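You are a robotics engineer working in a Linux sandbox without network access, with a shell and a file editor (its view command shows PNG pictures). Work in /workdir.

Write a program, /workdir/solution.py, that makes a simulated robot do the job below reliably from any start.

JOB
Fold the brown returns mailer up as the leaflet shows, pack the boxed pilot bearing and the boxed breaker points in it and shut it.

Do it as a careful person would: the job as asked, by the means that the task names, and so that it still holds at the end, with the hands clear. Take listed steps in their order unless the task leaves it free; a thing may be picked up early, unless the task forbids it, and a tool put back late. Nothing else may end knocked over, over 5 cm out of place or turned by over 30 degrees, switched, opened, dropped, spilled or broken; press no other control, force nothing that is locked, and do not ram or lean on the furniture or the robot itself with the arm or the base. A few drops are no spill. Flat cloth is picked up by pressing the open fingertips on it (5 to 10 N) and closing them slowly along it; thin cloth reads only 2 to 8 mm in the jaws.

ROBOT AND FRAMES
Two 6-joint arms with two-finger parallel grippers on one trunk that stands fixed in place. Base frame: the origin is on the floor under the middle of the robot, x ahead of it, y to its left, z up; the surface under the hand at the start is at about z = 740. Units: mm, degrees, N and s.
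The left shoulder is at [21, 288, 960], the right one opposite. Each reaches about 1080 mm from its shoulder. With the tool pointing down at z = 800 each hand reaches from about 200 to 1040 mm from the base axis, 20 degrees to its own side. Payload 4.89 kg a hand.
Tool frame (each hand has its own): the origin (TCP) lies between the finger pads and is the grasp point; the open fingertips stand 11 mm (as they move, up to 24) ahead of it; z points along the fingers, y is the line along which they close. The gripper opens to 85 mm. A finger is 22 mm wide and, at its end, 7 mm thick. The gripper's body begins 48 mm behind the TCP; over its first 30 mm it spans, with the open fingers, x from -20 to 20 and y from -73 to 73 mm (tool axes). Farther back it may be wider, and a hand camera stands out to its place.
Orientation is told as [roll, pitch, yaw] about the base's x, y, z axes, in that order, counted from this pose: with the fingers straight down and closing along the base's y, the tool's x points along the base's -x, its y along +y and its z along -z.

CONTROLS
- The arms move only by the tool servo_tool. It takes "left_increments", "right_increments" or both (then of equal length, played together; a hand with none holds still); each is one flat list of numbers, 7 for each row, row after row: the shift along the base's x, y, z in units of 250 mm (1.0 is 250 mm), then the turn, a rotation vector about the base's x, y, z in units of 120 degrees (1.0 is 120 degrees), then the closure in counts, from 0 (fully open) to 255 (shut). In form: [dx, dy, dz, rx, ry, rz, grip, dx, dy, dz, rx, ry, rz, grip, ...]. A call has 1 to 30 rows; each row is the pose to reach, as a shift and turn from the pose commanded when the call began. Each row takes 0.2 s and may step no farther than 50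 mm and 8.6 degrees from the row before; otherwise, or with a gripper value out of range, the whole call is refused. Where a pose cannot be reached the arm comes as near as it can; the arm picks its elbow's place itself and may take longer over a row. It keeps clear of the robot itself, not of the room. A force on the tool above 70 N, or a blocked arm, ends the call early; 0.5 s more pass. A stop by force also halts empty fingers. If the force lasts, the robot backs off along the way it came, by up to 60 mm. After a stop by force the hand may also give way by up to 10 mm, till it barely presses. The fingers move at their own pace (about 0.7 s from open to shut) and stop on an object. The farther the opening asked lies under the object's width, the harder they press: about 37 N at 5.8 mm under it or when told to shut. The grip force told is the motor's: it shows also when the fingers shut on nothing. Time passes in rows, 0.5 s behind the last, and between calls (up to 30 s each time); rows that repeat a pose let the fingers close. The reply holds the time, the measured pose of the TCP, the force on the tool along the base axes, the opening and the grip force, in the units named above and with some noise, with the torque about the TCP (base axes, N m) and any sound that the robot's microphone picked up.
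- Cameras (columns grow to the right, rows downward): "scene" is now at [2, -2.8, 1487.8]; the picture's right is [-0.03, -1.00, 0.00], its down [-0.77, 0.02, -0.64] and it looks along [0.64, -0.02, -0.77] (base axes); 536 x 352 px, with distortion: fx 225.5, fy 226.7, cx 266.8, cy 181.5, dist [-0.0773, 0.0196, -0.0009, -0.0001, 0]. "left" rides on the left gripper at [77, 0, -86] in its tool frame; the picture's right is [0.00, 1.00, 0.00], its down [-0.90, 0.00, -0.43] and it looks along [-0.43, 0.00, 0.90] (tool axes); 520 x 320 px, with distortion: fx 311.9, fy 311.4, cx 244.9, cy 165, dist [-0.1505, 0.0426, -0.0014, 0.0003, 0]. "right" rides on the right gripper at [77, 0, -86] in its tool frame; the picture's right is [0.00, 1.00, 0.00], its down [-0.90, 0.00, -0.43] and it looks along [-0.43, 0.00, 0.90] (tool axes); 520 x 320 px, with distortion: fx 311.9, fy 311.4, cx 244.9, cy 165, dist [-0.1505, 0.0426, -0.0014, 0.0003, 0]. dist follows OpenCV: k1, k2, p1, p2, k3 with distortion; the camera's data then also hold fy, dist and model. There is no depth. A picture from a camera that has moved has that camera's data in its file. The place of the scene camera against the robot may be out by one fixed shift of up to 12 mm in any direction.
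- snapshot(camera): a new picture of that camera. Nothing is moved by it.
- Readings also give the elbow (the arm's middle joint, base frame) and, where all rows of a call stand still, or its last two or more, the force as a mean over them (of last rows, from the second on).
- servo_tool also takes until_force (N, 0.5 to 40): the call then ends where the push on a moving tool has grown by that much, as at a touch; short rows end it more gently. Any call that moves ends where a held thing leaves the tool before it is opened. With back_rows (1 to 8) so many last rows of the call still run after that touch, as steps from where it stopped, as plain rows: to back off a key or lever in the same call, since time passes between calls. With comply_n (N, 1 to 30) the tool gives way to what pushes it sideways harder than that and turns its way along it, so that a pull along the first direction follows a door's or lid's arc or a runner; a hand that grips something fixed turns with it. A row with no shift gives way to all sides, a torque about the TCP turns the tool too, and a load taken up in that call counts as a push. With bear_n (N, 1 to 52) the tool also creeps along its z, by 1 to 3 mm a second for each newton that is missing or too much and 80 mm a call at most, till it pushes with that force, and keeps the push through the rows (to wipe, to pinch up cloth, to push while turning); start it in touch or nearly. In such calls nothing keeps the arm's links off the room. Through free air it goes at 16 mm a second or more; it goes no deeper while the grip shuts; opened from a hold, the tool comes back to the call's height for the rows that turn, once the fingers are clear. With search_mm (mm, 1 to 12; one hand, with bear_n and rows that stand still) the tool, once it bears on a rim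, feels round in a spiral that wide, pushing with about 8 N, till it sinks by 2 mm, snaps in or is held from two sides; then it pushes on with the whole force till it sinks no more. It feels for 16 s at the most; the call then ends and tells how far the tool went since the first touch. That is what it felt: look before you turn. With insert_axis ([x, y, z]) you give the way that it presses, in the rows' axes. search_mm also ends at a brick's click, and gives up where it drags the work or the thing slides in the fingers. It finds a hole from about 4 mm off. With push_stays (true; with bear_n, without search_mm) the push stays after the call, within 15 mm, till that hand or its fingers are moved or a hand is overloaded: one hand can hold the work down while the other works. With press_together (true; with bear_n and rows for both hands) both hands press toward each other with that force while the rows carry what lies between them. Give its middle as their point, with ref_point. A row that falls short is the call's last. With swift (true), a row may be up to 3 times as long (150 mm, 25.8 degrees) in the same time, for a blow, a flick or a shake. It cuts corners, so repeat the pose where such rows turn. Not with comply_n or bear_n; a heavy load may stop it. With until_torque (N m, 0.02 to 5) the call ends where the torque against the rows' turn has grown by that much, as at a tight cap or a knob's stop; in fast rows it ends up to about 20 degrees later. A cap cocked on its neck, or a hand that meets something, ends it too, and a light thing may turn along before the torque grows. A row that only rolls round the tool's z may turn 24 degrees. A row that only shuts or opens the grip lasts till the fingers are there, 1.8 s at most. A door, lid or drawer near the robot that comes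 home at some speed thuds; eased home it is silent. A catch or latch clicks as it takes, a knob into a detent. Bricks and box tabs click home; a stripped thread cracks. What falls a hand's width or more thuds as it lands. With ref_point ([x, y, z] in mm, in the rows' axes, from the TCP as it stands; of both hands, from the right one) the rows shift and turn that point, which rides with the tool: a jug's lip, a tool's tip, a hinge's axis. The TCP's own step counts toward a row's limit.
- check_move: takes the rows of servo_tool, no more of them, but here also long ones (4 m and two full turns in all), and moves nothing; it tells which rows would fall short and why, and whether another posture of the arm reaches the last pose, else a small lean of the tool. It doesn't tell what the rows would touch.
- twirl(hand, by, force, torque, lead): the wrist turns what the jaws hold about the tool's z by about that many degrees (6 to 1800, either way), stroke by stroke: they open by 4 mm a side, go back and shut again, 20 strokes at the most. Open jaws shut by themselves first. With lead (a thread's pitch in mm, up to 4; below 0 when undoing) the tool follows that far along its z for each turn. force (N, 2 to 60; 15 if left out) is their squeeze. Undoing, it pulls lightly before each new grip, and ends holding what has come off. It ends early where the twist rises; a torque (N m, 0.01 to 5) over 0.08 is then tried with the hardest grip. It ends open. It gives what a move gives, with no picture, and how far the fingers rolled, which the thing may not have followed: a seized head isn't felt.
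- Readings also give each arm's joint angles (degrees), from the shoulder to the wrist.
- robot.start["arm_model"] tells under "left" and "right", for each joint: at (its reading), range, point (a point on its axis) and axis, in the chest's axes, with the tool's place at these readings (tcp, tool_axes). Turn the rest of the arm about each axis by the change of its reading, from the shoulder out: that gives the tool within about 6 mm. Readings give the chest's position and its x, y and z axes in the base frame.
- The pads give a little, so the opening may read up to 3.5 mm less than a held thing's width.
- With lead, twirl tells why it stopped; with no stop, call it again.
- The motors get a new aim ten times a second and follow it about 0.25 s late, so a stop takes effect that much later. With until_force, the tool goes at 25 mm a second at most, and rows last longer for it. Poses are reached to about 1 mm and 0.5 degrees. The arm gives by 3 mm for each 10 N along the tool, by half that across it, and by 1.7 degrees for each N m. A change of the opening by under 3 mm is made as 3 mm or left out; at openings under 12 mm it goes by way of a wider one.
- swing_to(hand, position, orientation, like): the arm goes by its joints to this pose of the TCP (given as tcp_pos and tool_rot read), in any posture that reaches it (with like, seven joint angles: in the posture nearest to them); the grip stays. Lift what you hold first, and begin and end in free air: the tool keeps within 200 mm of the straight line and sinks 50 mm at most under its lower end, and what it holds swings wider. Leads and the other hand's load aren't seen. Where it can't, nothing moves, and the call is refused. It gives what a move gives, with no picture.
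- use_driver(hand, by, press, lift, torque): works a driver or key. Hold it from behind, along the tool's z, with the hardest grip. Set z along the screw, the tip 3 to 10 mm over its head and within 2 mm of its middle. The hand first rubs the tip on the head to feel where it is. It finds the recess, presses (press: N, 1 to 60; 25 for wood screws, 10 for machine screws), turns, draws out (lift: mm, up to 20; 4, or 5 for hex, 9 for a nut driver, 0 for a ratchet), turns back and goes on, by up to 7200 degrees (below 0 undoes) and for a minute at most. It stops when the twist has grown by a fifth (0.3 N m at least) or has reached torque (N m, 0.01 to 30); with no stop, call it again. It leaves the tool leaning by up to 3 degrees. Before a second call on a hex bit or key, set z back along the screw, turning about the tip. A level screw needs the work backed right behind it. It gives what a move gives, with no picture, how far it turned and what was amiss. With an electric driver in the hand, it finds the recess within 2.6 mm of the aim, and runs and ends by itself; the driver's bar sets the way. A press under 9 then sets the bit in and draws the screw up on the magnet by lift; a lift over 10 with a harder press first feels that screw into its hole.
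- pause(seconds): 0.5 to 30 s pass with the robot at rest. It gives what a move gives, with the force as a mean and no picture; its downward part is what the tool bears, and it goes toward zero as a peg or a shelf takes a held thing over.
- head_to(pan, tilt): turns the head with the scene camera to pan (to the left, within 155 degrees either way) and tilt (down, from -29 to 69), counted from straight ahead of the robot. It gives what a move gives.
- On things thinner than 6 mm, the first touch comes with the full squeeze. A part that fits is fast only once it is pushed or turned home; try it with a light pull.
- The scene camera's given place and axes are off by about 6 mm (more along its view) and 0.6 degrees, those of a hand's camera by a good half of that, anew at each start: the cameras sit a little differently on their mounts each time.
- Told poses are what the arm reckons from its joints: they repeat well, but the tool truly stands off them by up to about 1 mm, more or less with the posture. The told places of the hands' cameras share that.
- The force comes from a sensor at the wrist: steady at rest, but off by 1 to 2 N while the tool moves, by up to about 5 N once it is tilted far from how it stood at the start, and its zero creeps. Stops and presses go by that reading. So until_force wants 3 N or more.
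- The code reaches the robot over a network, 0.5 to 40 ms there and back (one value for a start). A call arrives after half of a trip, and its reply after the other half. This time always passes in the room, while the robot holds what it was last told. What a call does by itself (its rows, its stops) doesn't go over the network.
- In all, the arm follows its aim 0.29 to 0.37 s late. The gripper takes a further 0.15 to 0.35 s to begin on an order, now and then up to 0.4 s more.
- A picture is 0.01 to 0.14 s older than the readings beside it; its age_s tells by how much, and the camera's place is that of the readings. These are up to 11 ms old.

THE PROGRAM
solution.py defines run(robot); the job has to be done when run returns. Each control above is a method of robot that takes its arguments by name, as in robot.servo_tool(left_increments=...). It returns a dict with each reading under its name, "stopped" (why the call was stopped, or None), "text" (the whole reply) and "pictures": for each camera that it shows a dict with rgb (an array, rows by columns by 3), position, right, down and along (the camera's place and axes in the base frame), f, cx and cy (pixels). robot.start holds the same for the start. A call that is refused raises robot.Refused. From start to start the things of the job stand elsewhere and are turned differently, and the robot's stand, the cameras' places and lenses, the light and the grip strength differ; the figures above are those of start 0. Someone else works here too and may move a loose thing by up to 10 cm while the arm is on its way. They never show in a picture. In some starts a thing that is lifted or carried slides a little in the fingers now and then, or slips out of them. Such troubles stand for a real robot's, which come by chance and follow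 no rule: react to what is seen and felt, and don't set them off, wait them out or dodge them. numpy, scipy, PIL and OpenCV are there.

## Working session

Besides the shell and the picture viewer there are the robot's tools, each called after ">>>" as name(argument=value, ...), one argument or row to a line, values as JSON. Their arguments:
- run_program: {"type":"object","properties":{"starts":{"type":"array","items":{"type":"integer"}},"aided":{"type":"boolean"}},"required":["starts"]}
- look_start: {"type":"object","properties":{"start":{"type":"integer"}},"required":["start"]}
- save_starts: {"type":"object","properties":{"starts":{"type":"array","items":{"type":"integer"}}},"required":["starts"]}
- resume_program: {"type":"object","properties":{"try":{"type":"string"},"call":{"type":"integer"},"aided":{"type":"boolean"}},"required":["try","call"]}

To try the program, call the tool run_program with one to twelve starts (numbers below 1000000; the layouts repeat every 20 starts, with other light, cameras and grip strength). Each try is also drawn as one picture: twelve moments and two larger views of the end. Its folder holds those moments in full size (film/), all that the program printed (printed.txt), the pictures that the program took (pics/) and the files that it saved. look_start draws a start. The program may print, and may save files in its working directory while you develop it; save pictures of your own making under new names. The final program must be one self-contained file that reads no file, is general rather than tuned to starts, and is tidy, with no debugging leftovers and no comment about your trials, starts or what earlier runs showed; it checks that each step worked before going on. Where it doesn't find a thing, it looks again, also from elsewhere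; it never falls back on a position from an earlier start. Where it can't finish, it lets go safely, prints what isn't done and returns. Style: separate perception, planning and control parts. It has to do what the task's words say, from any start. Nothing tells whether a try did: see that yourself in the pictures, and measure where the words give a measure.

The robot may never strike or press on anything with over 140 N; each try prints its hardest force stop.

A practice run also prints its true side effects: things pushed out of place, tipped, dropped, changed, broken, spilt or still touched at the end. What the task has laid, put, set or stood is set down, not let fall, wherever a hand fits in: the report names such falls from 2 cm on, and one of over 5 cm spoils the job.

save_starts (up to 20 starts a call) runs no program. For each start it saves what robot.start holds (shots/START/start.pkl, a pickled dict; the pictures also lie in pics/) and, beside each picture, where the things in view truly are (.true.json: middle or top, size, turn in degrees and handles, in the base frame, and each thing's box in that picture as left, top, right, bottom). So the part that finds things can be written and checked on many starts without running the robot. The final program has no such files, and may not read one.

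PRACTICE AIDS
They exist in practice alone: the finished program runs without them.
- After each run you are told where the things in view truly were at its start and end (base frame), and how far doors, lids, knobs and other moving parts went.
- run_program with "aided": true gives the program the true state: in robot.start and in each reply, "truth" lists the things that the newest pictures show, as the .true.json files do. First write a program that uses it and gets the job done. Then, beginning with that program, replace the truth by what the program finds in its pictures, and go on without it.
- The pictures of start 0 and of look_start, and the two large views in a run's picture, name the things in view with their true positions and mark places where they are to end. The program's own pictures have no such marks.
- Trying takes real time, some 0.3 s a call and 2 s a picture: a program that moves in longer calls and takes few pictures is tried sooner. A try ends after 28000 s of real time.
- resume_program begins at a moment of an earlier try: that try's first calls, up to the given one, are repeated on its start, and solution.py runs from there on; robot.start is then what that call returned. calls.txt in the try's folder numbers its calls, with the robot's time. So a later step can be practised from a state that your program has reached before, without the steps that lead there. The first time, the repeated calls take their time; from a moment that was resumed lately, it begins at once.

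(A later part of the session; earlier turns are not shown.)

```bash
cd /workdir && cat src/a_geom.py src/b_see.py
```

```text
"""Folds the returns mailer, packs the two boxed parts into it and shuts it."""
import re
from dataclasses import dataclass, field, replace
from functools import cached_property
from itertools import product, takewhile

import cv2
import numpy as np
from scipy import ndimage
from scipy.optimize import least_squares
from scipy.spatial import KDTree
from scipy.spatial.transform import Rotation

# ======================================================================================
# Geometry (mm and degrees)
# ======================================================================================


def vec(*values):
    return np.array(values, float)


EX, EY, EZ = vec(1, 0, 0), vec(0, 1, 0), vec(0, 0, 1)
TOOL_DOWN = np.diag([-1.0, 1.0, -1.0])
SIDES = {"left": 1, "right": -1}
OTHER = {"left": "right", "right": "left"}
TABLE = 740.0


def unit(v):
    return v / np.linalg.norm(v)


def sind(angle):
    return np.sin(np.radians(angle))


def cosd(angle):
    return np.cos(np.radians(angle))


def wrap(angle, period=360.0):
    return (angle + period / 2) % period - period / 2


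def turn(axis, angle):
    return Rotation.from_rotvec(unit(np.asarray(axis, float)) * np.radians(angle)).as_matrix()


def ramp(value, start, end):
    """0 up to `start`, 1 from `end` on, linear between."""
    return float(np.clip((value - start) / (end - start), 0.0, 1.0))


def sweep(start, end, step):
    """Values from just after `start` up to `end`, at most `step` apart."""
    count = max(1, int(np.ceil(abs(end - start) / step)))
    return np.linspace(start, end, count + 1)[1:]


@dataclass(frozen=True)
class Frame:
    """A place and a set of axes (the columns of `axes`) in the base frame."""

    origin: np.ndarray
    axes: np.ndarray

    @staticmethod
    def flat(x, y, z, yaw):
        return Frame(vec(x, y, z), turn(EZ, yaw))

    @property
    def yaw(self):
        return float(np.degrees(np.arctan2(self.axes[1, 0], self.axes[0, 0])))

    def at(self, *point):
        return self.origin + self.axes @ vec(*point)

    def place(self, points):
        return self.origin + np.asarray(points, float) @ self.axes.T

    def local(self, points):
        return (np.asarray(points, float) - self.origin) @ self.axes

    def near(self, other, distance, angle, period=360.0):
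        close = np.linalg.norm((self.origin - other.origin)[:2]) < distance
        return close and abs(wrap(self.yaw - other.yaw, period)) < angle

    def child(self, origin, axes):
        return Frame(self.place(origin), self.axes @ axes)


@dataclass(frozen=True)
class Pose:
    """A tool pose with the opening of the jaws."""

    position: np.ndarray
    axes: np.ndarray
    opening: float

    def moved(self, shift):
        return replace(self, position=self.position + shift)

    def backed(self, distance):
        return self.moved(-distance * self.axes[:, 2])

    def opened(self, opening):
        return replace(self, opening=opening)


def tool_axes(pointing, camera_side):
    """Tool axes with the fingers along `pointing` and the camera toward `camera_side`."""
    z = unit(pointing)
    x = unit(camera_side - z * (camera_side @ z))
    return np.column_stack([x, np.cross(z, x), z])


def tip_length(opening):
    """How far the fingertips stand ahead of the TCP: the fingers swing on links."""
    return float(np.sqrt(57.5**2 - (opening / 2 - 5.7) ** 2) - 33.1)


def tip_pose(point, axes, opening, x=0.0, y=0.0):
    """The pose that puts the spot (x, y) of the fingertips' plane at `point`."""
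    return Pose(point - axes @ vec(x, y, tip_length(opening)), axes, opening)


# --------------------------------------------------------------------------------------
# The mailer as a tree of hinged panels.  Mailer frame: origin on the table under the
# middle of the floor, X toward the lid, Y to the left.  Panel frame: origin on its
# crease, x from the crease to the free edge, z out of the face that ends up inside.
# --------------------------------------------------------------------------------------

CARD = 3.0
HALF_DEPTH = 51.5
HALF_WIDTH = 88.3
WALL = 63.0
WALL_HALF = 84.9
WALL_TOP = 6.8
INNER_WALL = 61.5
EAR = 47.2
LID = 99.1
LID_HALF = 77.0
WING = 53.9
TUCK = 57.6


@dataclass(frozen=True)
class Panel:
    parent: str
    hinge: tuple
    heading: float
    outline: np.ndarray


def both_halves(half):
    """The outline whose half at y >= 0 is given, from the crease outward."""
    half = np.array(half, float)
    return np.vstack([half * [1, -1], half[::-1]])


def rounded(centre, radius, start, end, count=5):
    return [(centre[0] + radius * cosd(a), centre[1] + radius * sind(a)) for a in np.linspace(start, end, count)]


def build_panels():
    def flipped(points, sign):
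        points = np.array(points, float) * [1, -sign]
        return points if sign < 0 else points[::-1]

    ear = [(0, 1.8), (41.2, 1.8), (EAR, 7.8), (EAR, 45.2), (23, 59.4), (0, 60.8)]
    wing = [(0, 3.4), (8, 4.4), (17, 7.9), (26, 13.9), (35, 21.7), (44, 32.5), (53, 45), (WING, 74.4), (0, 93.3)]
    notch = rounded((WALL, 0), 10, 90, 170)
    tuck = [(0, 72)] + rounded((TUCK - 20, 52), 20, 90, 0)
    panels = {
        "floor": Panel("", (0, 0), 0, both_halves([(-HALF_DEPTH, HALF_WIDTH), (HALF_DEPTH, HALF_WIDTH)])),
        "front": Panel("floor", (-HALF_DEPTH, 0), 180, both_halves([(0, WALL_HALF), (WALL, WALL_HALF)] + notch)),
        "back": Panel("floor", (HALF_DEPTH, 0), 0, both_halves([(0, WALL_HALF), (WALL, WALL_HALF)])),
        "lid": Panel("back", (WALL, 0), 0, both_halves([(0, LID_HALF), (LID, LID_HALF)])),
        "tuck": Panel("lid", (LID, 0), 0, both_halves(tuck)),
    }
    for side, s in SIDES.items():
        panels[side + " front ear"] = Panel("front", (0, -s * WALL_HALF), -s * 90, flipped(ear, -s))
        panels[side + " back ear"] = Panel("back", (0, s * WALL_HALF), s * 90, flipped(ear, s))
        panels[side + " wing"] = Panel("lid", (0, s * LID_HALF), s * 90, flipped(wing, s))
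        panels[side + " outer"] = Panel("floor", (0, s * HALF_WIDTH), s * 90, both_halves([(0, 52.6), (WALL, 52.6)]))
        panels[side + " top"] = Panel(side + " outer", (WALL, 0), 0, both_halves([(0, 48.4), (WALL_TOP, 48.4)]))
        panels[side + " inner"] = Panel(side + " top", (WALL_TOP, 0), 0, both_halves([(0, 48.4), (INNER_WALL, 45.6)]))
    return panels


PANELS = build_panels()
SLABS = {
    name: np.vstack([np.insert(panel.outline, 2, face * CARD / 2, axis=1) for face in (-1, 1)])
    for name, panel in PANELS.items()
}


@dataclass(frozen=True)
class Mailer:
    """Where the mailer lies and how far each crease is folded."""

    frame: Frame
    angles: dict = field(default_factory=dict)

    def angle(self, name):
        return self.angles.get(name, 0.0)

    def folded(self, changes):
        return Mailer(self.frame, {**self.angles, **changes})

    def placed(self, x, y, yaw):
        return Mailer(Frame.flat(x, y, TABLE, yaw), self.angles)

    def outside(self, point):
        """How far a point lies beyond the walls, seen from above; below 0 within them."""
        return float((np.abs(self.frame.local(point)[:2]) - (HALF_DEPTH, HALF_WIDTH)).max())

    def panel(self, name):
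        part = PANELS[name]
        if not part.parent:
            return self.frame.child(vec(0, 0, CARD / 2), np.eye(3))
        c, s = cosd(part.heading), sind(part.heading)
        ca, sa = cosd(self.angle(name)), sind(self.angle(name))
        axes = np.array([[c * ca, -s, -c * sa], [s * ca, c, -s * sa], [sa, 0.0, ca]])
        return self.panel(part.parent).child(vec(*part.hinge, 0), axes)


def bends(name, angles):
    """Shapes of the mailer that differ in one crease."""
    return [{name: angle} for angle in angles]


def side_shape(side, outer, top, inner):
    return {side + " outer": outer, side + " top": top, side + " inner": inner}


def side_shapes(side):
    """The shapes that a side flap may have: rolled into a double wall, or sprung open."""
    curls = ((0, 0), (25, 0), (53, 30), (53, 55))
    sprung = [side_shape(side, outer, *curl) for outer in (0, 25, 50) for curl in curls]
    return [side_shape(side, 90, 90, 90), *sprung]


def rest_angle(folded_to):
    """Where a crease comes to rest after it has been folded so far."""
    return max(0.0, 0.6 * (folded_to - 15.0))


# --------------------------------------------------------------------------------------
# The parts and the table
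# --------------------------------------------------------------------------------------


@dataclass(frozen=True)
class Part:
    """A boxed part: its colour and its sizes (length, width, height) on each face."""

    name: str
    colour: str
    stances: tuple


BEARING = Part("boxed pilot bearing", "blue", ((52, 52, 19), (52, 19, 52)))
POINTS = Part("boxed breaker points", "yellow", ((56, 36, 18), (56, 18, 36), (36, 18, 56)))
PARTS = (POINTS, BEARING)


@dataclass(frozen=True)
class Box:
    """A block about the origin of `frame`."""

    frame: Frame
    size: tuple

    @property
    def corners(self):
        return self.frame.place(np.array(list(product((-0.5, 0.5), repeat=3))) * self.size)


CELL = 5.0
GRID = np.stack(np.meshgrid(np.arange(250, 1150, CELL), np.arange(-650, 651, CELL), TABLE, indexing="ij"), -1)[:, :, 0]


def grid_cell(points):
    return np.clip(np.rint((points - GRID[0, 0])[..., :2] / CELL).astype(int), 0, np.array(GRID.shape[:2]) - 1)


@dataclass(frozen=True)
class Table:
    """The table's front edge, where the leaflet begins, and each grid cell's distance from all that is not table."""

    front: float
    back: float
    room: np.ndarray
from a_geom import *  # dev
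# ======================================================================================
# Perception: colours, outlines and the camera mounts
# ======================================================================================

CAMERAS = ("scene", "left", "right")
MOUNT_SPREAD = {"scene": vec(8, 8, 10, 0.6, 0.6, 0.6), "left": vec(3, 3, 4, 0.4, 0.4, 0.4)}
MOUNT_SPREAD["right"] = MOUNT_SPREAD["left"]
GLARE = 197


def sample(image, pixels, blank=0):
    """The image's values at the given (column, row) places, `blank` outside it."""
    column, row = np.moveaxis(np.rint(np.clip(pixels, -9, 9999)).astype(int), -1, 0)
    inside = (row >= 0) & (row < image.shape[0]) & (column >= 0) & (column < image.shape[1])
    return np.where(inside, image[row * inside, column * inside], blank)


class Picture:
    """A picture with its pixels sorted by colour.  `kind` is +1 on card, -1 on the table and 0 elsewhere."""

    def __init__(self, camera, data, mounts):
        self.camera, self.mounts = camera, mounts
        axes = np.column_stack([data["right"], data["down"], data["along"]]).astype(float)
        self.told = Frame(vec(*data["position"]), axes)
        self.focal, self.centre, self.lens = vec(data["f"], data["fy"]), vec(data["cx"], data["cy"]), vec(*data["dist"])
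        self.rgb = np.asarray(data["rgb"], np.float32)
        self.smooth = cv2.GaussianBlur(self.rgb, (0, 0), 0.8)
        logs = np.log(self.smooth + 4.0)
        self.tint = logs[..., ::2] - logs[..., 1:2]

    def sort(self, table_tint):
        """Sort the pixels by how their red and blue shares differ from those of the table."""
        level = self.smooth[..., 0]
        for radius in (0.14, 0.1, 0.1):
            near = (np.abs(self.tint - table_tint) < radius).all(-1) & (level < GLARE)
            if near.mean() > 0.03:
                table_tint = np.median(self.tint[near], axis=0)
        red, blue = np.moveaxis(self.tint - table_tint, -1, 0)
        plain = (blue > -0.36) & (blue < 0.15)
        card = (plain & (red > 0.16) & (level > 48)) | (level > GLARE)
        table = plain & ~card & (np.abs(red) < 0.18) & (self.smooth[..., 1] > 14)
        self.kind = card.astype(np.int8) - table.astype(np.int8)
        self.colours = {"yellow": (level > 30) & (blue < -0.36), "blue": (self.smooth[..., 2] > 30) & (blue > 0.4)}
        self.hidden = np.zeros(level.shape, bool)
        return self

    def hide_fingers(self, tool):
        """Blank out the fingers of the hand that carries the camera."""
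        inner, tip = tool.opening / 2 - 2, tip_length(tool.opening) + 3
        corners = [(x, y, tip) for x in (-14, 14) for y in (inner, inner + 14)]
        corners += [(x, y, -45) for x in (-20, 20) for y in (inner, inner + 36)]
        for side in (-1, 1):
            self.hidden |= self.cover([Frame(tool.position, tool.axes).place(np.array(corners) * [1, side, 1])])
        self.kind[self.hidden] = 0

    def keep_to(self, table):
        """Trust the colour of card only in front of the table top: the floor and the leaflet look much the same."""
        x, y, _ = np.moveaxis(self.on_level(np.dstack(np.indices(self.kind.shape)[::-1]), TABLE), -1, 0)
        self.kind[(self.kind > 0) & ((x < table.front + 10) | (x > table.back) | (np.abs(y) > 560))] = 0

    def cover(self, solids):
        """The pixels that these convex solids, each given by its corners, cover."""
        mask = np.zeros(self.kind.shape, np.uint8)
        for corners in solids:
            pixels = np.clip(self.project(corners), -3000, 3000)
            cv2.fillConvexPoly(mask, cv2.convexHull((pixels * 8).astype(np.int32)), 1, shift=3)
        return mask > 0

    @property
    def frame(self):
        mount = self.mounts[self.camera]
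        return self.told.child(mount[:3], Rotation.from_rotvec(mount[3:], degrees=True).as_matrix())

    def project(self, points):
        local = self.frame.local(points)
        flat = local[..., :2] / np.maximum(local[..., 2:], 15.0)
        x, y = np.moveaxis(flat, -1, 0)
        k1, k2, p1, p2, k3 = self.lens
        r2 = np.minimum(x * x + y * y, 4.0)
        skew = np.stack([2 * p1 * x * y + p2 * (r2 + 2 * x * x), p1 * (r2 + 2 * y * y) + 2 * p2 * x * y], -1)
        return (flat * (1 + r2 * (k1 + r2 * (k2 + r2 * k3)))[..., None] + skew) * self.focal + self.centre

    def on_level(self, pixels, height):
        """The points at this height that are seen at `pixels`."""
        lens = np.array([[self.focal[0], 0, self.centre[0]], [0, self.focal[1], self.centre[1]], [0, 0, 1]])
        flat = cv2.undistortPoints(np.reshape(pixels, (-1, 1, 2)).astype(float), lens, self.lens)[:, 0]
        rays = np.insert(flat, 2, 1.0, axis=1) @ self.frame.axes.T
        points = self.frame.origin + rays * (height - self.frame.origin[2]) / np.minimum(rays[:, 2:], -0.01)
        return points.reshape(*np.shape(pixels)[:-1], 3)

    @cached_property
    def edges(self):
        """Where card meets table, to a fraction of a pixel, with the normals that point to the table."""
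        card = (self.kind > 0).astype(np.uint8)
        soft = cv2.GaussianBlur(card.astype(np.float32), (0, 0), 1.3)
        rows, columns = np.nonzero(card > cv2.erode(card, cv2.getStructuringElement(cv2.MORPH_CROSS, (3, 3))))
        normals = -np.column_stack([cv2.Sobel(soft, -1, *order)[rows, columns] for order in ((1, 0), (0, 1))])
        normals /= np.maximum(np.linalg.norm(normals, axis=1, keepdims=True), 1e-6)
< truncated lines 395-399 >
...d, points + distance * normals) < 0
        points, normals = points[clean], normals[clean]
        steps = np.linspace(-3, 3, 13)
        columns, rows = np.moveaxis(points[:, None] + steps[:, None] * normals[:, None], -1, 0)
        profile = np.stack([ndimage.map_coordinates(self.rgb[..., c], [rows, columns], order=1) for c in range(3)], -1)
        contrast = profile[:, :1] - profile[:, -1:]
        share = ((profile - profile[:, -1:]) * contrast).sum(-1) / np.maximum((contrast**2).sum(-1), 1.0)
        shift = 0.5 * (np.clip(share, 0, 1).sum(1) - 0.5) - 3.0
        return points + shift[:, None] * normals, normals


# --------------------------------------------------------------------------------------
# The mailer's outline in pictures
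# --------------------------------------------------------------------------------------


def rim_samples(outline, spacing=6.0):
    """Points along a counter-clockwise outline, and their outward normals."""
    points, normals = [], []
    for a, b in zip(outline, np.roll(outline, -1, axis=0)):
        count = int(np.linalg.norm(b - a) / spacing + 0.5)
        points += [(*(a + (b - a) * (k + 0.5) / count), 0) for k in range(count)]
        normals += [unit(vec(b[1] - a[1], a[0] - b[0], 0)) for _ in range(count)]
    return np.array(points), np.array(normals)


RIMS = {name: rim_samples(panel.outline) for name, panel in PANELS.items()}


def rims(mailer):
    """The rim points of all panels with the normals of the rim and of the face there."""
    parts = []
    for name, (points, normals) in RIMS.items():
        panel = mailer.panel(name)
        parts.append((panel.place(points), normals @ panel.axes.T, np.tile(panel.axes[:, 2], (len(points), 1))))
    return [np.vstack(column) for column in zip(*parts)]


def silhouette(mailer, picture):
    return picture.cover([mailer.panel(name).place(slab) for name, slab in SLABS.items()])


def coverage(mailer, pictures):
    """How much more card than table the mailer would cover, in square millimetres."""
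    total = 0.0
    for picture in pictures:
        scale = np.linalg.norm(mailer.frame.origin - picture.frame.origin) / picture.focal[0]
        total += picture.kind[silhouette(mailer, picture)].sum(dtype=int) * scale**2
    return total


class Outline:
    """Those rim points of the mailer that form its outline in one picture."""

    def __init__(self, mailer, picture):
        points, normals, faces = rims(mailer)
        sight = picture.frame.origin - points
        corner = -np.sign((sight * normals).sum(1) * (sight * faces).sum(1))[:, None]
        points = points + corner * faces * CARD / 2
        pixels = picture.project(points)
        across = (picture.project(points + np.cross(faces, normals)) - pixels)[:, ::-1] * [1, -1]
        across *= np.sign(((picture.project(points + normals + corner * faces) - pixels) * across).sum(1))[:, None]
        across /= np.maximum(np.linalg.norm(across, axis=1, keepdims=True), 1e-9)
        depth = picture.frame.local(points)[:, 2]
        self.index = np.flatnonzero(~sample(silhouette(mailer, picture), pixels + 2.5 * across, True) & (depth > 40))
        self.picture, self.corner = picture, corner[self.index]
        self.points, self.pixels, self.across = points[self.index], pixels[self.index], across[self.index]
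        self.scale = picture.focal[0] / depth[self.index]

    def pair(self, reach):
        """Give each point its nearest edge, weighted down where that lies over `reach` millimetres off."""
        points, normals = self.picture.edges
        self.goal, self.weight = self.pixels, np.zeros(len(self.pixels))
        if len(points) and len(self.pixels):
            _, nearest = KDTree(np.hstack([points, 10 * normals])).query(np.hstack([self.pixels, 10 * self.across]))
            self.goal = points[nearest]
            gap = (np.linalg.norm(self.goal - self.pixels, axis=1) - 0.4) / np.maximum(reach * self.scale, 0.8)
            alike = (normals[nearest] * self.across).sum(1) > 0.8
            self.weight = alike * np.clip(1 - (gap / 2) ** 2, 0, 1)
        return self

    def errors(self, points, faces, bloom):
        pixels = self.picture.project(points[self.index] + self.corner * faces[self.index] * CARD / 2)
        return self.weight * (((pixels - self.goal) * self.across).sum(1) + bloom)

    def votes(self):
        """How many points lie on an edge, and how many have table within or card beyond them."""
        reach = (2.5 + 2.5 * self.scale)[:, None] * self.across
        within, beyond = (sample(self.picture.kind, self.pixels + side * reach) for side in (-1, 1))
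        wrong = (within < 0) | (beyond > 0)
        right = self.pair(1.5).weight > 0.3
        return right.sum(), (wrong & ~right).sum()


def fit_mailer(guess, pictures, creases=(), cameras=()):
    """Move the mailer, the named creases and the named cameras till the outlines lie on the edges."""
    mounts = pictures[0].mounts
    spread = np.concatenate(
        [vec(30, 30, 15), np.full(len(creases), 12.0), np.full(len(pictures), 0.3), *[MOUNT_SPREAD[c] for c in cameras]]
    )

    def apply(values):
        pose, bends, blooms, errors = np.split(values * spread, np.cumsum([3, len(creases), len(pictures)]))
        mounts.update(zip(cameras, errors.reshape(-1, 6)))
        frame = Frame.flat(*guess.frame.origin + vec(*pose[:2], 0), guess.frame.yaw + pose[2])
        return Mailer(frame, guess.angles).folded({c: guess.angle(c) + b for c, b in zip(creases, bends)}), blooms

    def errors(values, outlines):
        mailer, blooms = apply(values)
        points, _, faces = rims(mailer)
        return np.concatenate([values] + [o.errors(points, faces, bloom) for o, bloom in zip(outlines, blooms)])

    values = np.concatenate([np.zeros(len(spread) - 6 * len(cameras)), *[mounts[c] for c in cameras]]) / spread
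    for reach in (14, 10, 7, 5, 3.5, 2.5, 1.5, 1.5):
        outlines = [Outline(apply(values)[0], picture).pair(reach) for picture in pictures]
        now = errors(values, outlines)
        slopes = np.column_stack([errors(values + d, outlines) - now for d in 0.01 * np.eye(len(values))]) / 0.01
        values = values - np.linalg.lstsq(slopes, now, rcond=None)[0]
    return apply(values)[0]


def calibrate(by_hands, by_scene, pictures):
    """Settle the camera mounts on the flat mailer, given where the hand cameras and the scene camera place it."""
    scene = next(picture for picture in pictures if picture.camera == "scene")
    scene.mounts["scene"][:3] += (by_hands.frame.origin - by_scene.frame.origin) @ scene.told.axes
    return fit_mailer(by_hands, pictures, cameras=CAMERAS)


def agreement(mailer, pictures):
    """The share of the visible outline that the pictures bear out; 0 if little of it is seen."""
    right, wrong = np.sum([Outline(mailer, picture).votes() for picture in pictures], axis=0)
    return right / (right + wrong) if right >= 25 else 0.0


def clearly_better(mailer, rival, pictures):
    return coverage(mailer, pictures) > coverage(rival, pictures) + 400


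def best_shape(mailer, shapes, pictures):
    """The mailer with whichever of these sets of crease angles covers most card, if that is clearly more."""
    best = max(map(mailer.folded, shapes), key=lambda option: coverage(option, pictures))
    log('      scan', {sh(k): round(best.angle(k)) for k in shapes[0]}, round(coverage(best, pictures) - coverage(mailer, pictures)))  # dev
    return best if clearly_better(best, mailer, pictures) else mailer


def fit_creases(guess, pictures, creases):
    """As `fit_mailer`, but a crease goes far from the guess only where the pictures clearly show that."""
    found = fit_mailer(guess, pictures, creases)

    def borne_out(name):
        near = abs(found.angle(name) - guess.angle(name)) < 10
        return near or clearly_better(found, found.folded({name: guess.angle(name)}), pictures)

    kept = [name for name in creases if borne_out(name)]
    return found if len(kept) == len(creases) else fit_mailer(guess, pictures, kept)


def search_mailer(guess, pictures, shift, swing):
    """The best place for the mailer's shape within `shift` millimetres and `swing` degrees of the guess."""
    steps = np.arange(-shift, shift + 1, 12.0)
    offsets = np.stack(np.meshgrid(steps, steps, [0.0]), -1).reshape(-1, 1, 3)
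    turns = np.arange(-swing, swing + 1, 6.0)
    scores = np.zeros((len(turns), len(offsets)))
    for row, angle in zip(scores, turns):
        mailer = Mailer(Frame.flat(*guess.frame.origin, guess.frame.yaw + angle), guess.angles)
        for picture in pictures:
            outline = Outline(mailer, picture)
            points, outward = outline.points[::3], outline.across[::3] @ picture.frame.axes[:, :2].T
            for side in (-1, 1):
                row -= side * sample(picture.kind, picture.project(points + side * 11 * outward + offsets)).sum(1)
    best_turn, best_offset = np.unravel_index(scores.argmax(), scores.shape)
    frame = Frame.flat(*guess.frame.origin + offsets[best_offset, 0], guess.frame.yaw + turns[best_turn])
    return Mailer(frame, guess.angles)


def locate_mailer(guess, pictures, creases=(), shapes=(), shift=132.0, swing=48.0):
    """The mailer where the pictures show it, near the guess or farther off; None if they do not.

    `creases` may have sprung a little, and `shapes` are other shapes that it may have.
    """

    def settle(start):
        found = fit_creases(start, pictures, creases)
        return fit_creases(best_shape(found, shapes, pictures), pictures, creases) if shapes else found

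    near = settle(guess)
    share = agreement(near, pictures)
    if share < 0.8:
        far = settle(search_mailer(guess, pictures, shift, swing))
        if agreement(far, pictures) > share + 0.05:
            near, share = far, agreement(far, pictures)
    log('      share %.2f' % share, [tuple(map(int, Outline(near, p).votes())) for p in pictures])  # dev
    return near if share > 0.55 else None


# --------------------------------------------------------------------------------------
# The boxed parts and the table
# --------------------------------------------------------------------------------------

COMPASS = np.array([(cosd(a), sind(a)) for a in range(0, 360, 10)]).T


def fit_part(part, hull, picture, level):
    """The resting pose of the part that best fills the hull of pixels, and the misfit in millimetres."""
    seen = (hull @ COMPASS).max(0) + 0.3
    middle = picture.on_level(hull.mean(0), level + 10)
    scale = np.linalg.norm(middle - picture.frame.origin) / picture.focal[0]

    def errors(values, size):
        box = Box(Frame.flat(*values[:2], level + size[2] / 2, values[2]), size)
        return scale * ((picture.project(box.corners) @ COMPASS).max(0) - seen + values[3])

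    fits, limit = [], vec(np.inf, np.inf, np.inf, 1.5)
    for penalty, size in zip((0.0, 0.3, 0.3), part.stances):
        for yaw in (0, 45, 90, 135):
            start = vec(*middle[:2], yaw, 0)
            fit = least_squares(errors, start, bounds=(-limit, limit), loss="soft_l1", args=(size,), max_nfev=25)
            box = Box(Frame.flat(*fit.x[:2], level + size[2] / 2, fit.x[2]), size)
            fits.append((np.abs(fit.fun).mean() + penalty * max(scale, 1.0), box))
    misfit, box = min(fits, key=lambda fit: fit[0])
    return box, misfit / max(scale, 1.0)


def find_part(part, picture, mailer):
    """The part as it lies on the table or on the mailer's flaps, or None if the picture does not show it."""
    carton = ndimage.binary_dilation(silhouette(mailer, picture), iterations=2)
    coloured = picture.colours[part.colour] & ~picture.hidden
    mask = coloured
    # The print cuts a box's colour into pieces, up to some 6 mm apart.
    bridge = max(1, round(3.0 * picture.focal[0] / (picture.frame.origin[2] - TABLE)))
    if part.colour == "yellow":
        # In glare the yellow box is as pale as the card.
        mask = ndimage.binary_opening(coloured | ((picture.kind > 0) & ~carton), iterations=1)
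        mask &= ~ndimage.binary_fill_holes(ndimage.binary_dilation(picture.colours["blue"], iterations=bridge + 1))
    count, labels = cv2.connectedComponents(ndimage.binary_dilation(mask, iterations=bridge).astype(np.uint8))
    found = []
    for label in np.flatnonzero(np.bincount(labels[mask], minlength=count) > 30):
        hull = cv2.convexHull(np.argwhere(mask & (labels == label))[:, ::-1].astype(np.int32))[:, 0]
        place = picture.on_level(hull.mean(0), TABLE + 10)
        area = cv2.contourArea(hull) * (np.linalg.norm(place - picture.frame.origin) / picture.focal[0]) ** 2
        inside = cv2.fillConvexPoly(np.zeros(mask.shape, np.uint8), hull, 1) > 0
        ring = ndimage.binary_dilation(inside, iterations=6) & ~ndimage.binary_dilation(inside, iterations=3)
        if 500 < area < 6500 and ((picture.kind < 0) | carton)[ring].mean() > 0.55:
            box, misfit = fit_part(part, hull.astype(float), picture, TABLE)
            if misfit < 2.0:
                found.append((misfit - coloured[inside].mean(), box))
    return min(found, key=lambda entry: entry[0])[1] if found else None


def map_table(picture, mailer):
    """The free table top, taking the mailer and small loose things for free."""
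    free = (picture.kind < 0) | ndimage.binary_dilation(silhouette(mailer, picture), iterations=3)
    free = ndimage.binary_fill_holes(ndimage.binary_closing(free, iterations=2))
    cells, bare = sample(free, picture.project(GRID), False), sample(picture.kind, picture.project(GRID)) < 0
    x, y = GRID[:, 0, 0], GRID[0, :, 1]
    front = np.median(x[ndimage.binary_opening(bare).argmax(0)][np.abs(y) < 400])
    cells &= (x >= front)[:, None]
    blocked = ~cells & (x > front + 200)[:, None]
    back = np.percentile(np.where(blocked.any(0), x[blocked.argmax(0)], x[-1])[np.abs(y) < 130], 10)
    return Table(front, back, ndimage.distance_transform_edt(np.pad(cells, 1))[1:-1, 1:-1] * CELL)


class Eyes:
    """The three cameras, with what is known of the errors of their mounts."""

    def __init__(self, robot, hands):
        self.robot, self.hands, self.table = robot, hands, None
        self.mounts = {camera: np.zeros(6) for camera in CAMERAS}
        first = Picture("scene", robot.start["pictures"]["scene"], self.mounts)
        ahead = GRID[(np.abs(GRID[..., 0] - 660) < 130) & (np.abs(GRID[..., 1]) < 500)]
        self.table_tint = vec(*[np.nanmedian(sample(first.tint[..., c], first.project(ahead), np.nan)) for c in (0, 1)])

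    def take(self, *cameras):
        pictures = []
        for camera in cameras:
            data = self.robot.snapshot(camera=camera)["pictures"][camera]
            picture = Picture(camera, data, self.mounts).sort(self.table_tint)
            if camera in SIDES:
                picture.hide_fingers(self.hands.measured(camera))
            if self.table:
                picture.keep_to(self.table)
            pictures.append(picture)
        return pictures
```

```bash
cd /workdir && cat src/c_plan.py src/d_control.py
```

```text
from a_geom import *  # dev
# ======================================================================================
# Planning: tool paths from the mailer's geometry
# ======================================================================================

SHUT = 0.0
PAD_HALF = 11.0
PAD_THICK = 7.0
LIFT_OPENING = 60.0
ITEM_TIP_HEIGHT = 5.5
CAMERA_PLACE = vec(77, 0, -86)
CAMERA_TILT = 25.5
FRONT_CORNER, REAR_CORNER = 125.0, 62.0


def view_pose(target, out, tilt, distance):
    """The open hand with its camera `distance` from the target, `tilt` off the vertical toward `out`."""
    axes = tool_axes(-EZ * cosd(tilt - CAMERA_TILT) - out * sind(tilt - CAMERA_TILT), out)
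    return Pose(target + distance * (EZ * cosd(tilt) + out * sind(tilt)) - axes @ CAMERA_PLACE, axes, 85.0)


def survey_poses(mailer, hand):
    """Two views of the flat mailer, a quarter turn apart, from which a camera's mount can be told."""
    middle, out = mailer.frame.at(70, 0, 0), SIDES[hand] * EY
    return view_pose(middle + 140 * out, -EX, 25, 340), view_pose(middle * [1, 0.5, 1] + 40 * out, out, 33, 470)


def peek_pose(mailer, hand):
    """Looking into the open box from above."""
    return view_pose(mailer.frame.at(0, 0, 20), mailer.frame.axes @ vec(-cosd(30), SIDES[hand] * sind(30), 0), 12, 350)


def watch_pose(mailer, hand, bearing=FRONT_CORNER):
    """Clear of the mailer in any state, and looking at it from a corner on the hand's own side."""
    out = mailer.frame.axes @ vec(cosd(bearing), SIDES[hand] * sind(bearing), 0)
    return view_pose(mailer.frame.at(10, SIDES[hand] * 15, 40), out, 42, 400)


# --------------------------------------------------------------------------------------
# Room on the table
# --------------------------------------------------------------------------------------


def stations(table):
    """How far ahead the mailer is to lie while flat, while its back wall is raised, and from then on."""
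    flat = min(table.back - 285, max(560, table.front + 135))
    return flat, min(flat, max(540, table.front + 45)), max(570, table.front + 70)


def drag_path(mailer, x):
    """Places that take the flat mailer to the middle and turn it straight where it is farthest from the leaflet."""
    (x0, y0, _), yaw = mailer.frame.origin, mailer.frame.yaw
    shares = np.linspace(0, 1, 13)[1:]
    legs = [(ramp(s, 0, 0.6), ramp(s, 0.3, 1)) if x < x0 else (ramp(s, 0.3, 1), ramp(s, 0, 0.6)) for s in shares]
    return [mailer.placed(x0 + (x - x0) * shift, y0 * (1 - shift), yaw * (1 - swing)) for shift, swing in legs]


def work_area(mailer, table):
    """For each grid cell, its distance from all that the mailer and the low hands will sweep over."""
    flat, near, work = stations(table)
    places = [mailer, *drag_path(mailer, flat), mailer.placed(near, 0, 0)]
    shapes = [m.panel(name).place(slab) for m in places for name, slab in SLABS.items()]
    for x, size in ((work, (90, 740, 1)), (work + 50, (400, 480, 1))):
        shapes.append(Box(Frame.flat(x, 0, TABLE, 0), size).corners)
    free = np.ones(GRID.shape[:2], np.uint8)
    for corners in shapes:
        cv2.fillConvexPoly(free, cv2.convexHull(grid_cell(corners)[:, ::-1].astype(np.int32)), 0)
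    return ndimage.distance_transform_edt(free) * CELL


def parking_spot(box, area, table, others):
    """The nearest free spot on the part's own side that lies well outside the work area."""
    good = (area > 60) & (table.room > 70) & (GRID[..., 0] < 800) & (GRID[..., 1] * box.frame.origin[1] > 0)
    for other in others:
        good &= np.linalg.norm(GRID - other.frame.origin, axis=-1) > 110
    spots = GRID[good]
    return spots[np.linalg.norm(spots - box.frame.origin, axis=1).argmin()] if len(spots) else None


# --------------------------------------------------------------------------------------
# Poses on the mailer
# --------------------------------------------------------------------------------------


def drag_pose(mailer, hand, height):
    """The shut fingertips flat over the hand's own side flap."""
    s = SIDES[hand]
    return tip_pose(mailer.frame.at(0, s * 122, CARD + height), tool_axes(-EZ, s * mailer.frame.axes[:, 1]), SHUT)


def drag_stroke(mailer, x):
    """The first stretch of the drag path, and the longer one for the fingertips, which creep on the card."""

    def place(m):
        return vec(*m.frame.origin[:2], m.frame.yaw)

    stretch = [m for m in drag_path(mailer, x) if m.frame.near(mailer.frame, 110, 32)]
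    return stretch[-1], [mailer.placed(*place(mailer) + 1.2 * (place(m) - place(mailer))) for m in stretch]


def grip_pose(panel, point, slant, opening, camera_side):
    """Jaws astride a panel with the fingertips at `point` of it (once they are shut).

    The fingers come from the panel's free edge, slanted toward its +y by `slant`;
    the camera lies on the side of the panel's y that `camera_side` (+1 or -1) gives.
    """
    outward = panel.axes @ vec(cosd(slant), sind(slant), 0)
    across = panel.axes @ vec(-sind(slant), cosd(slant), 0)
    axes = tool_axes(-outward, camera_side * across)
    return tip_pose(panel.at(*point, 0), axes, SHUT).opened(opening)


def edge_pose(mailer, name, point, angle, camera_side):
    """The far pad of the open jaws against the edge of a flap that is raised by `angle`."""
    outward, along, up = mailer.folded({name: 0.0}).panel(name).axes.T
    lean = 4.0 + 0.5 * angle
    axes = tool_axes(-up * cosd(lean) - outward * sind(lean), camera_side * along)
    far = np.sign(axes[:, 1] @ outward) * LIFT_OPENING / 2
    return tip_pose(mailer.folded({name: angle}).panel(name).at(*point, -CARD / 2), axes, LIFT_OPENING, y=far)


@dataclass(frozen=True)
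class EdgeLift:
    """Raising a flat flap by the friction of one pad on its edge."""

    outward: np.ndarray
    beside: Pose
    bite: Pose
    lift: list
    release: list


def edge_lift(mailer, name, length, along, camera_side, top, bite):
    def pose(radius, angle):
        return edge_pose(mailer, name, (radius, along), angle, camera_side)

    rest = rest_angle(top)
    return EdgeLift(
        outward=mailer.folded({name: 0.0}).panel(name).axes[:, 0],
        beside=pose(length + 9, 0).moved(-1.0 * EZ),
        bite=pose(length - bite, 0).moved(-0.5 * EZ),
        lift=[pose(length - bite, angle) for angle in sweep(0, top, 5)],
        release=[pose(length - bite * ramp(a, rest, top), a) for a in sweep(top, rest, 8)] + [pose(length + 8, rest)],
    )


def pin_pose(mailer, hand, point):
    """Open fingers on the flat card, one behind the other, the hand leaning to its own side."""
    away = SIDES[hand] * mailer.frame.axes[:, 1]
    axes = tool_axes(-EZ * cosd(22) - away * sind(22), away)
    return tip_pose(mailer.frame.at(*point, CARD), axes, 85.0, x=PAD_HALF)


def front_grip(mailer, hand, angle, opening=SHUT, slant=25.0):
    s = SIDES[hand]
    return grip_pose(mailer.folded({"front": angle}).panel("front"), (36, -s * 32), -s * slant, opening, -s)


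def back_ear_grip(mailer, hand, wall, ear, opening=SHUT):
    s = SIDES[hand]
    panel = mailer.folded({"back": wall, hand + " back ear": ear}).panel(hand + " back ear")
    return grip_pose(panel, (22, -s * 32), -s * 52, opening, s)


def overfold_grip(mailer, hand, wall):
    """The ear grip while the back wall is folded past upright; near the floor the ear bends backward."""
    bend = np.interp(wall, (135, 143.5, 148.5, 155, 160, 170), (0, 13, 24, 34, 41, 56))
    return back_ear_grip(mailer, hand, wall, -bend)


def side_axes(mailer, side, lean, swing=0.0):
    """The hand leaning out to one side and swung toward the lid, its camera toward the front."""
    forward, left, up = mailer.frame.axes.T
    away = SIDES[side] * left * cosd(swing) + forward * sind(swing)
    return tool_axes(-up * cosd(lean) - away * sind(lean), -forward)


def touch_pose(point, normal, axes):
    """The shut fingertips, in line with `point`, just touching a face that looks along `normal`."""
    reach = PAD_HALF * abs(axes[:, 0] @ normal) + PAD_THICK * abs(axes[:, 1] @ normal)
    return tip_pose(point + reach * normal, axes, SHUT)


def ear_pose(mailer, side, wall, angle):
    """The shut fingertips low on the outer face of an ear that is folded by `angle`."""
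    end = 1 if wall == "back" else -1
    name = f"{side} {wall} ear"
    panel = mailer.folded({name: angle}).panel(name)
    point = panel.at(32, -SIDES[side] * end * 12, -CARD / 2)
    point[2] = max(point[2], mailer.frame.origin[2] + 15)
    lean = np.interp(angle, (40, 130), (55, 40))
    swing = np.interp(angle, (-40, 30, 140), (30, 5, -30) if wall == "back" else (-30, -5, 20))
    return touch_pose(point, -panel.axes[:, 2], side_axes(mailer, side, lean, swing))


def ear_push(mailer, side, wall):
    """Poses that come down behind an ear, fold it nearly flat and leave it."""
    push = [ear_pose(mailer, side, wall, a) for a in np.linspace(-48 if wall == "back" else -20, 172, 18)]
    leave = [ear_pose(mailer, side, wall, a) for a in np.linspace(150, 62, 5)]
    return [push[0].backed(60)] + push, leave + [leave[-1].backed(60)]


def wall_nudge(mailer, side):
    """Poses that set the back wall upright from behind."""
    axes = side_axes(mailer, side, 60, 30)

    def pose(angle):
        panel = mailer.folded({"back": angle}).panel("back")
        return touch_pose(panel.at(42, SIDES[side] * 68, -CARD / 2), -panel.axes[:, 2], axes)

    return [pose(55).backed(70), pose(55), pose(97), pose(75), pose(75).backed(70)]


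def side_pose(mailer, side, y, z, lean, opening=SHUT):
    """The tip of the inner finger at (y, z) from a side wall's crease; the jaws close across that wall."""
    s = SIDES[side]
    axes = side_axes(mailer, side, lean)
    return tip_pose(mailer.frame.at(-5, s * (HALF_WIDTH + y), z), axes, opening, y=-s * opening / 2)


def tipped(mailer, side, angle):
    """The mailer rolled about the far edge of its floor, so that `side` comes off the table."""
    frame, s = mailer.frame, SIDES[side]
    edge, roll = frame.at(0, -s * HALF_WIDTH, 0), turn(frame.axes[:, 0], s * angle)
    return Mailer(Frame(edge + roll @ (frame.origin - edge), roll @ frame.axes), mailer.angles)


@dataclass(frozen=True)
class SideRoll:
    """Raising a side flap, rolling it over the ears and squeezing it into a double wall.

    A flat flap takes the paths from `beside` to `spread`; for one that is curled already, `gather` does instead.
    """

    beside: list
    under: list
    start: list
    over: list
    spread: list
    gather: list
    astride: list
    squeeze: list
    leave: list


def side_roll(mailer, side):
    def pose(y, z, lean=0.0, opening=SHUT):
        return side_pose(mailer, side, y, z, lean, opening)

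    def raising(angle):
        lean = np.interp(angle, (20, 90), (50, 25))
        return pose(112 * cosd(angle) + 8 * sind(angle), 1.5 + 112 * sind(angle) - 8 * cosd(angle), lean)

    def bending(angle):
        lean = np.interp(angle, (0, 75), (25, 0))
        return pose(-3 - 38 * sind(angle) + 8 * cosd(angle), 64.5 + 38 * cosd(angle) + 8 * sind(angle), lean)

    gather = [(120, 150, 60, 85), (75, 110, 60, 85), (5, 110, 60, 85), (-42, 118, 55, 85), (-45, 85, 35, 64)]
    astride = [(-36, 66, 20, 50), (-36, 50, 12, 44), (-34, 32, 0, 38), (-25.5, 32, 0, 28), (-25.5, 13, 0, 28)]
    return SideRoll(
        beside=[pose(170, 80, 50), pose(150, 9, 50)],
        under=[pose(112, 9, 50)],
        start=[raising(25)],
        over=[raising(a) for a in sweep(25, 90, 7)] + [bending(a) for a in sweep(0, 75, 10)],
        spread=[pose(-36, 80, 0, w) for w in (*sweep(0, 66, 8), 66, 66)] + [pose(-36, 76, 10, 66), pose(-36, 70, 20, 60)],
        gather=[pose(*values) for values in gather],
        astride=[pose(*values) for values in astride],
        squeeze=[pose(2.0 - w, 13, 0, w) for w in (24, 20, 16, 12)] + [pose(-8.4, 13, 0, 10).opened(SHUT)],
        leave=[pose(-15.4, 13, 0, 24)] * 3 + [pose(-15.4, 84, 0, 24)],
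    )


def rim_pose(mailer, side, along):
    """The shut fingertips on top of a double wall."""
    return side_pose(mailer, side, -WALL_TOP / 2, WALL + CARD, 0).moved(along * mailer.frame.axes[:, 0])


def side_grip(mailer, hand, opening=SHUT):
    """Jaws astride the hand's own double wall, leaning to the front, clear of the wing."""
    forward, _, up = mailer.frame.axes.T
    axes = tool_axes(-up * cosd(25) + forward * sind(25), -forward)
    return tip_pose(mailer.frame.at(-14, SIDES[hand] * (HALF_WIDTH - WALL_TOP / 2), 43), axes, 10.0).opened(opening)


def tuck_grip(mailer, hand, lid, tuck, opening=SHUT):
    """Jaws on the tuck flap, from its free edge."""
    return grip_pose(mailer.folded({"lid": lid, "tuck": tuck}).panel("tuck"), (24, 0), 0, opening, SIDES[hand])


def wing_pose(mailer, side, angle):
    """The shut fingertips on the outer face of a wing that is folded by `angle`."""
    name = side + " wing"
    panel = mailer.folded({name: angle}).panel(name)
    swing = np.interp(angle, (-30, 30, 130), (25, 0, -26))
    return touch_pose(panel.at(38, -SIDES[side] * 58, -CARD / 2), -panel.axes[:, 2], side_axes(mailer, side, 58, swing))


def wing_push(mailer, side, top=180.0):
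    """Poses that come in behind a wing, fold it flat onto the lid and leave it."""
    push = [wing_pose(mailer, side, a) for a in np.linspace(-25, top, 18)]
    leave = [wing_pose(mailer, side, a) for a in np.linspace(160, 66, 5)]
    return [push[0].backed(50)] + push, leave + [leave[-1].backed(50)]


def ridge_pose(mailer, hand, lid, tuck, lean, opening, reach=None):
    """Open jaws over the ridge between lid and tuck flap, leaning to the front by `lean`.

    The rear fingertip lies on the lid, `reach` from the ridge, or else where the other one meets the flap.
    """
    forward, left, up = mailer.frame.axes.T
    axes = tool_axes(-up * cosd(lean) + forward * sind(lean), SIDES[hand] * left)
    rear, front = lid - lean, lean + 180.0 - lid - tuck
    if reach is None:
        across = opening - CARD / 2 * (1 / cosd(rear) + 1 / cosd(front))
        reach = across / (sind(rear) / cosd(rear) + sind(front) / cosd(front)) / cosd(rear)
    panel = mailer.folded({"back": 90.0, "lid": lid}).panel("lid")
    spot = panel.at(LID - reach, -SIDES[hand] * 30, -CARD / 2)
    return tip_pose(spot, axes, opening, y=np.sign(axes[:, 1] @ forward) * opening / 2)


def rim_pin(mailer, hand):
    """The shut fingertips on the outer edge of the hand's own double wall, leaning out of the lid's way."""
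    s = SIDES[hand]
    _, left, up = mailer.frame.axes.T
    axes = tool_axes(-up * cosd(28) - s * left * sind(28), s * left)
    return tip_pose(mailer.frame.at(-10, s * (HALF_WIDTH + CARD / 2), WALL + CARD), axes, SHUT, x=-4.0)


def lid_catch(mailer, hand):
    """Poses that begin behind the lid, push it forward and close in on its ridge."""
    start = min(mailer.angle("lid") - 12, 20)
    course = [(lid, 58, -30, 85, 25) for lid in np.linspace(start, 32, 3)] + [(34, 58, -22, 70), (39, 80, -10, 62)]
    return [ridge_pose(mailer, hand, *values) for values in course]


def lid_steer(mailer, hand, extra):
    """Poses that pinch the tuck flap in, by `extra` degrees more than it needs, while it passes the rim."""
    course = [(44, 102, 4, 55), (49, 116, 13, 47), (54, 118, 18, 43), (59, 118, 22, 40), (65, 114, 26, 36)]
    return [ridge_pose(mailer, hand, lid, tuck + extra, lean, width - extra / 3) for lid, tuck, lean, width in course]


def lid_home(mailer, hand):
    """Poses that let the tuck flap go and press the lid down."""
    course = [(70, 100, 24), (80, 95, 12), (88, 90, 5), (93, 90, 5), (96, 90, 5)]
    return [ridge_pose(mailer, hand, *values, opening=60, reach=28) for values in course]


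# --------------------------------------------------------------------------------------
# Poses on the parts
# --------------------------------------------------------------------------------------


def part_grip(box, hand):
    """Open jaws astride a part's width, the camera as nearly toward the robot as its shape allows."""
    length, width, _ = box.size
    best = 180 - SIDES[hand] * 15
    heading = best + wrap(box.frame.yaw - best, 90 if length == width else 180)
    axes = tool_axes(-EZ, vec(cosd(heading), sind(heading), 0))
    return tip_pose(vec(*box.frame.origin[:2], TABLE + ITEM_TIP_HEIGHT), axes, width).opened(min(width + 30, 85.0))


def part_rest(mailer, side, width):
    """A held part on its lower edge in the half of the box across from `side`, to which the hand leans."""
    s = SIDES[side]
    offset, tilt = np.interp(width, (36, 52), (40, 26)), np.interp(width, (36, 52), (20, 14))
    edge = mailer.frame.at(0, -s * (offset - width / 2), CARD)
    return tip_pose(edge, side_axes(mailer, side, tilt), width, y=s * width / 2).backed(ITEM_TIP_HEIGHT).opened(SHUT)
from a_geom import *  # dev
# ======================================================================================
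# Control: the two hands
# ======================================================================================


class Trouble(Exception):
    """A step did not go as planned."""


def expect(condition, complaint):
    if not condition:
        raise Trouble(complaint)


def rotation_between(a, b):
    """The turn from one pose to another, in degrees; the wrist cannot swing the camera round the far side."""
    short = Rotation.from_matrix(b.axes @ a.axes.T).as_rotvec(degrees=True)
    angle = np.linalg.norm(short)
    if angle > 130 and (turn(short, angle / 2) @ a.axes)[0, 0] > 0:
        return short * (1 - 360 / angle)
    return short


def blend(a, b, share):
    return Pose(
        a.position + (b.position - a.position) * share,
        Rotation.from_rotvec(rotation_between(a, b) * share, degrees=True).as_matrix() @ a.axes,
        a.opening + (b.opening - a.opening) * share,
    )


def strides(a, b, step, twist):
    """How many strides of `step` millimetres and `twist` degrees it takes from one pose to another."""
    return max(np.linalg.norm(b.position - a.position) / step, np.linalg.norm(rotation_between(a, b)) / twist)


class Hands:
    """Plays tool paths.  `pose` is where each hand is meant to be, `aim` what the robot was last told."""

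    ROWS_PER_CALL = 30

    def __init__(self, robot):
        self.robot = robot
        self.reading = robot.start
        self.pose = {hand: self.measured(hand) for hand in SIDES}
        self.aim = dict(self.pose)
        self.aim_in_doubt = set()
        self.clicks = 0

    def measured(self, hand):
        axes = Rotation.from_euler("xyz", self.reading[hand + "_tool_rot"], degrees=True).as_matrix() @ TOOL_DOWN
        return Pose(vec(*self.reading[hand + "_tcp_pos"]), axes, min(85.0, self.width(hand)))

    def width(self, hand):
        return float(self.reading[hand + "_grip_width"])

    def force(self, hand):
        return vec(*self.reading[hand + "_wrist_force"])

    def move(self, paths, step=45.0, twist=8.0, settle=0, **options):
        """Take each hand through its poses, in step with the other; False if a touch ended the move."""
        rows = self._rows(paths, step, twist)
        rows += rows[-1:] * settle
        interruptions = 0
        while rows:
            batch = list(takewhile(self._short_turn, rows[: self.ROWS_PER_CALL]))
            stopped = self._play(batch, options)
            if not stopped:
                rows = rows[len(batch) :]
            elif "left the tool" in stopped and interruptions < 4:
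                # Flaps that spring about between the jaws count as lost; real losses show in the checks.
                interruptions += 1
                done = int(re.search(r"row (\d+)", stopped).group(1)) - 1
                rest = rows[max(done, 0) :]
                rows = self._rows({hand: [row[hand] for row in rest] for hand in paths}, step, twist)
            elif "until_force" in options and "force" in stopped:
                return False
            else:
                raise Trouble(f"a move was cut short ({stopped})")
        return True

    def _rows(self, paths, step, twist):
        rows, last = [], {hand: self.pose[hand] for hand in paths}
        for index in range(max(len(path) for path in paths.values())):
            goal = {hand: path[min(index, len(path) - 1)] for hand, path in paths.items()}
            count = int(np.ceil(max(1, *[strides(last[hand], goal[hand], step, twist) for hand in paths])))
            rows += [{h: blend(last[h], goal[h], (k + 1) / count) for h in paths} for k in range(count)]
            last = goal
        return rows

    def _play(self, rows, options):
        moving, rested = list(rows[0]), len(rows) > 1 and rows[-1] is rows[-2]
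        held = {hand: self.pose[hand] for hand in SIDES if hand not in moving and self.aim[hand] is not self.pose[hand]}
        rows = [{**held, **row} for row in rows]
        increments = {hand + "_increments": self._increments(hand, [row[hand] for row in rows]) for hand in rows[0]}
        self.reading = self.robot.servo_tool(**increments, **options)
        self.pose.update(rows[-1])
        self.aim.update(rows[-1])
        self.clicks += "click" in str(self.reading.get("heard"))
        stopped = self.reading["stopped"]
        astray = any(np.linalg.norm(self.measured(hand).position - self.pose[hand].position) > 24 for hand in moving)
        short = astray or "out of reach" in self.reading["text"]
        if stopped or short: log("  !!", stopped if stopped and ("left the tool" in stopped or "as was asked" in stopped) else self.reading["text"][:900])  # dev
        else: lag(self)  # dev
        heard(self.reading)  # dev
        if stopped or short:
            self._read_aim(SIDES if stopped else moving)
            self.pose.update({hand: self.aim[hand] for hand in moving})
            self.aim_in_doubt.update(moving if "until_force" in options else ())
        elif rested:
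            # After a touch a hand may stand off its aim; that shows only once it rests in free air.
            at_ease = {hand for hand in self.aim_in_doubt if np.linalg.norm(self.force(hand)) < 3}
            self._read_aim(at_ease)
            self.aim_in_doubt -= at_ease
        return stopped or ("out of reach" if short else None)

    def _read_aim(self, hands):
        self.aim.update({hand: self.measured(hand).opened(self.pose[hand].opening) for hand in hands})

    def _short_turn(self, row):
        return all(np.linalg.norm(rotation_between(self.aim[hand], pose)) < 170 for hand, pose in row.items())

    def _increments(self, hand, poses):
        start, numbers = self.aim[hand], []
        for pose in poses:
            rotation = Rotation.from_matrix(pose.axes @ start.axes.T).as_rotvec(degrees=True)
            closure = int(round(np.clip(255 * (1 - pose.opening / 85.0), 0, 255)))
            numbers += [*map(float, (pose.position - start.position) / 250), *map(float, rotation / 120), closure]
        return numbers

    def go(self, hand, *poses, **options):
        return self.move({hand: list(poses)}, **options)

    def jaws(self, opening, *hands):
        self.move({hand: [self.pose[hand].opened(opening)] for hand in hands}, settle=1)

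    def wait(self, seconds):
        """Hold still: a crease takes its set with time."""
        self.reading = self.robot.pause(seconds=seconds)

    def feel(self, hand, pose, force):
        """Go slowly toward a pose until the hand meets something; True if it got there."""
        return self.go(hand, pose, step=5.0, until_force=force)

    def enter(self, hand, pose):
        """Go to a pose among things, through what should be free air."""
        expect(self.feel(hand, pose, 7.0), "something was in the way")
```

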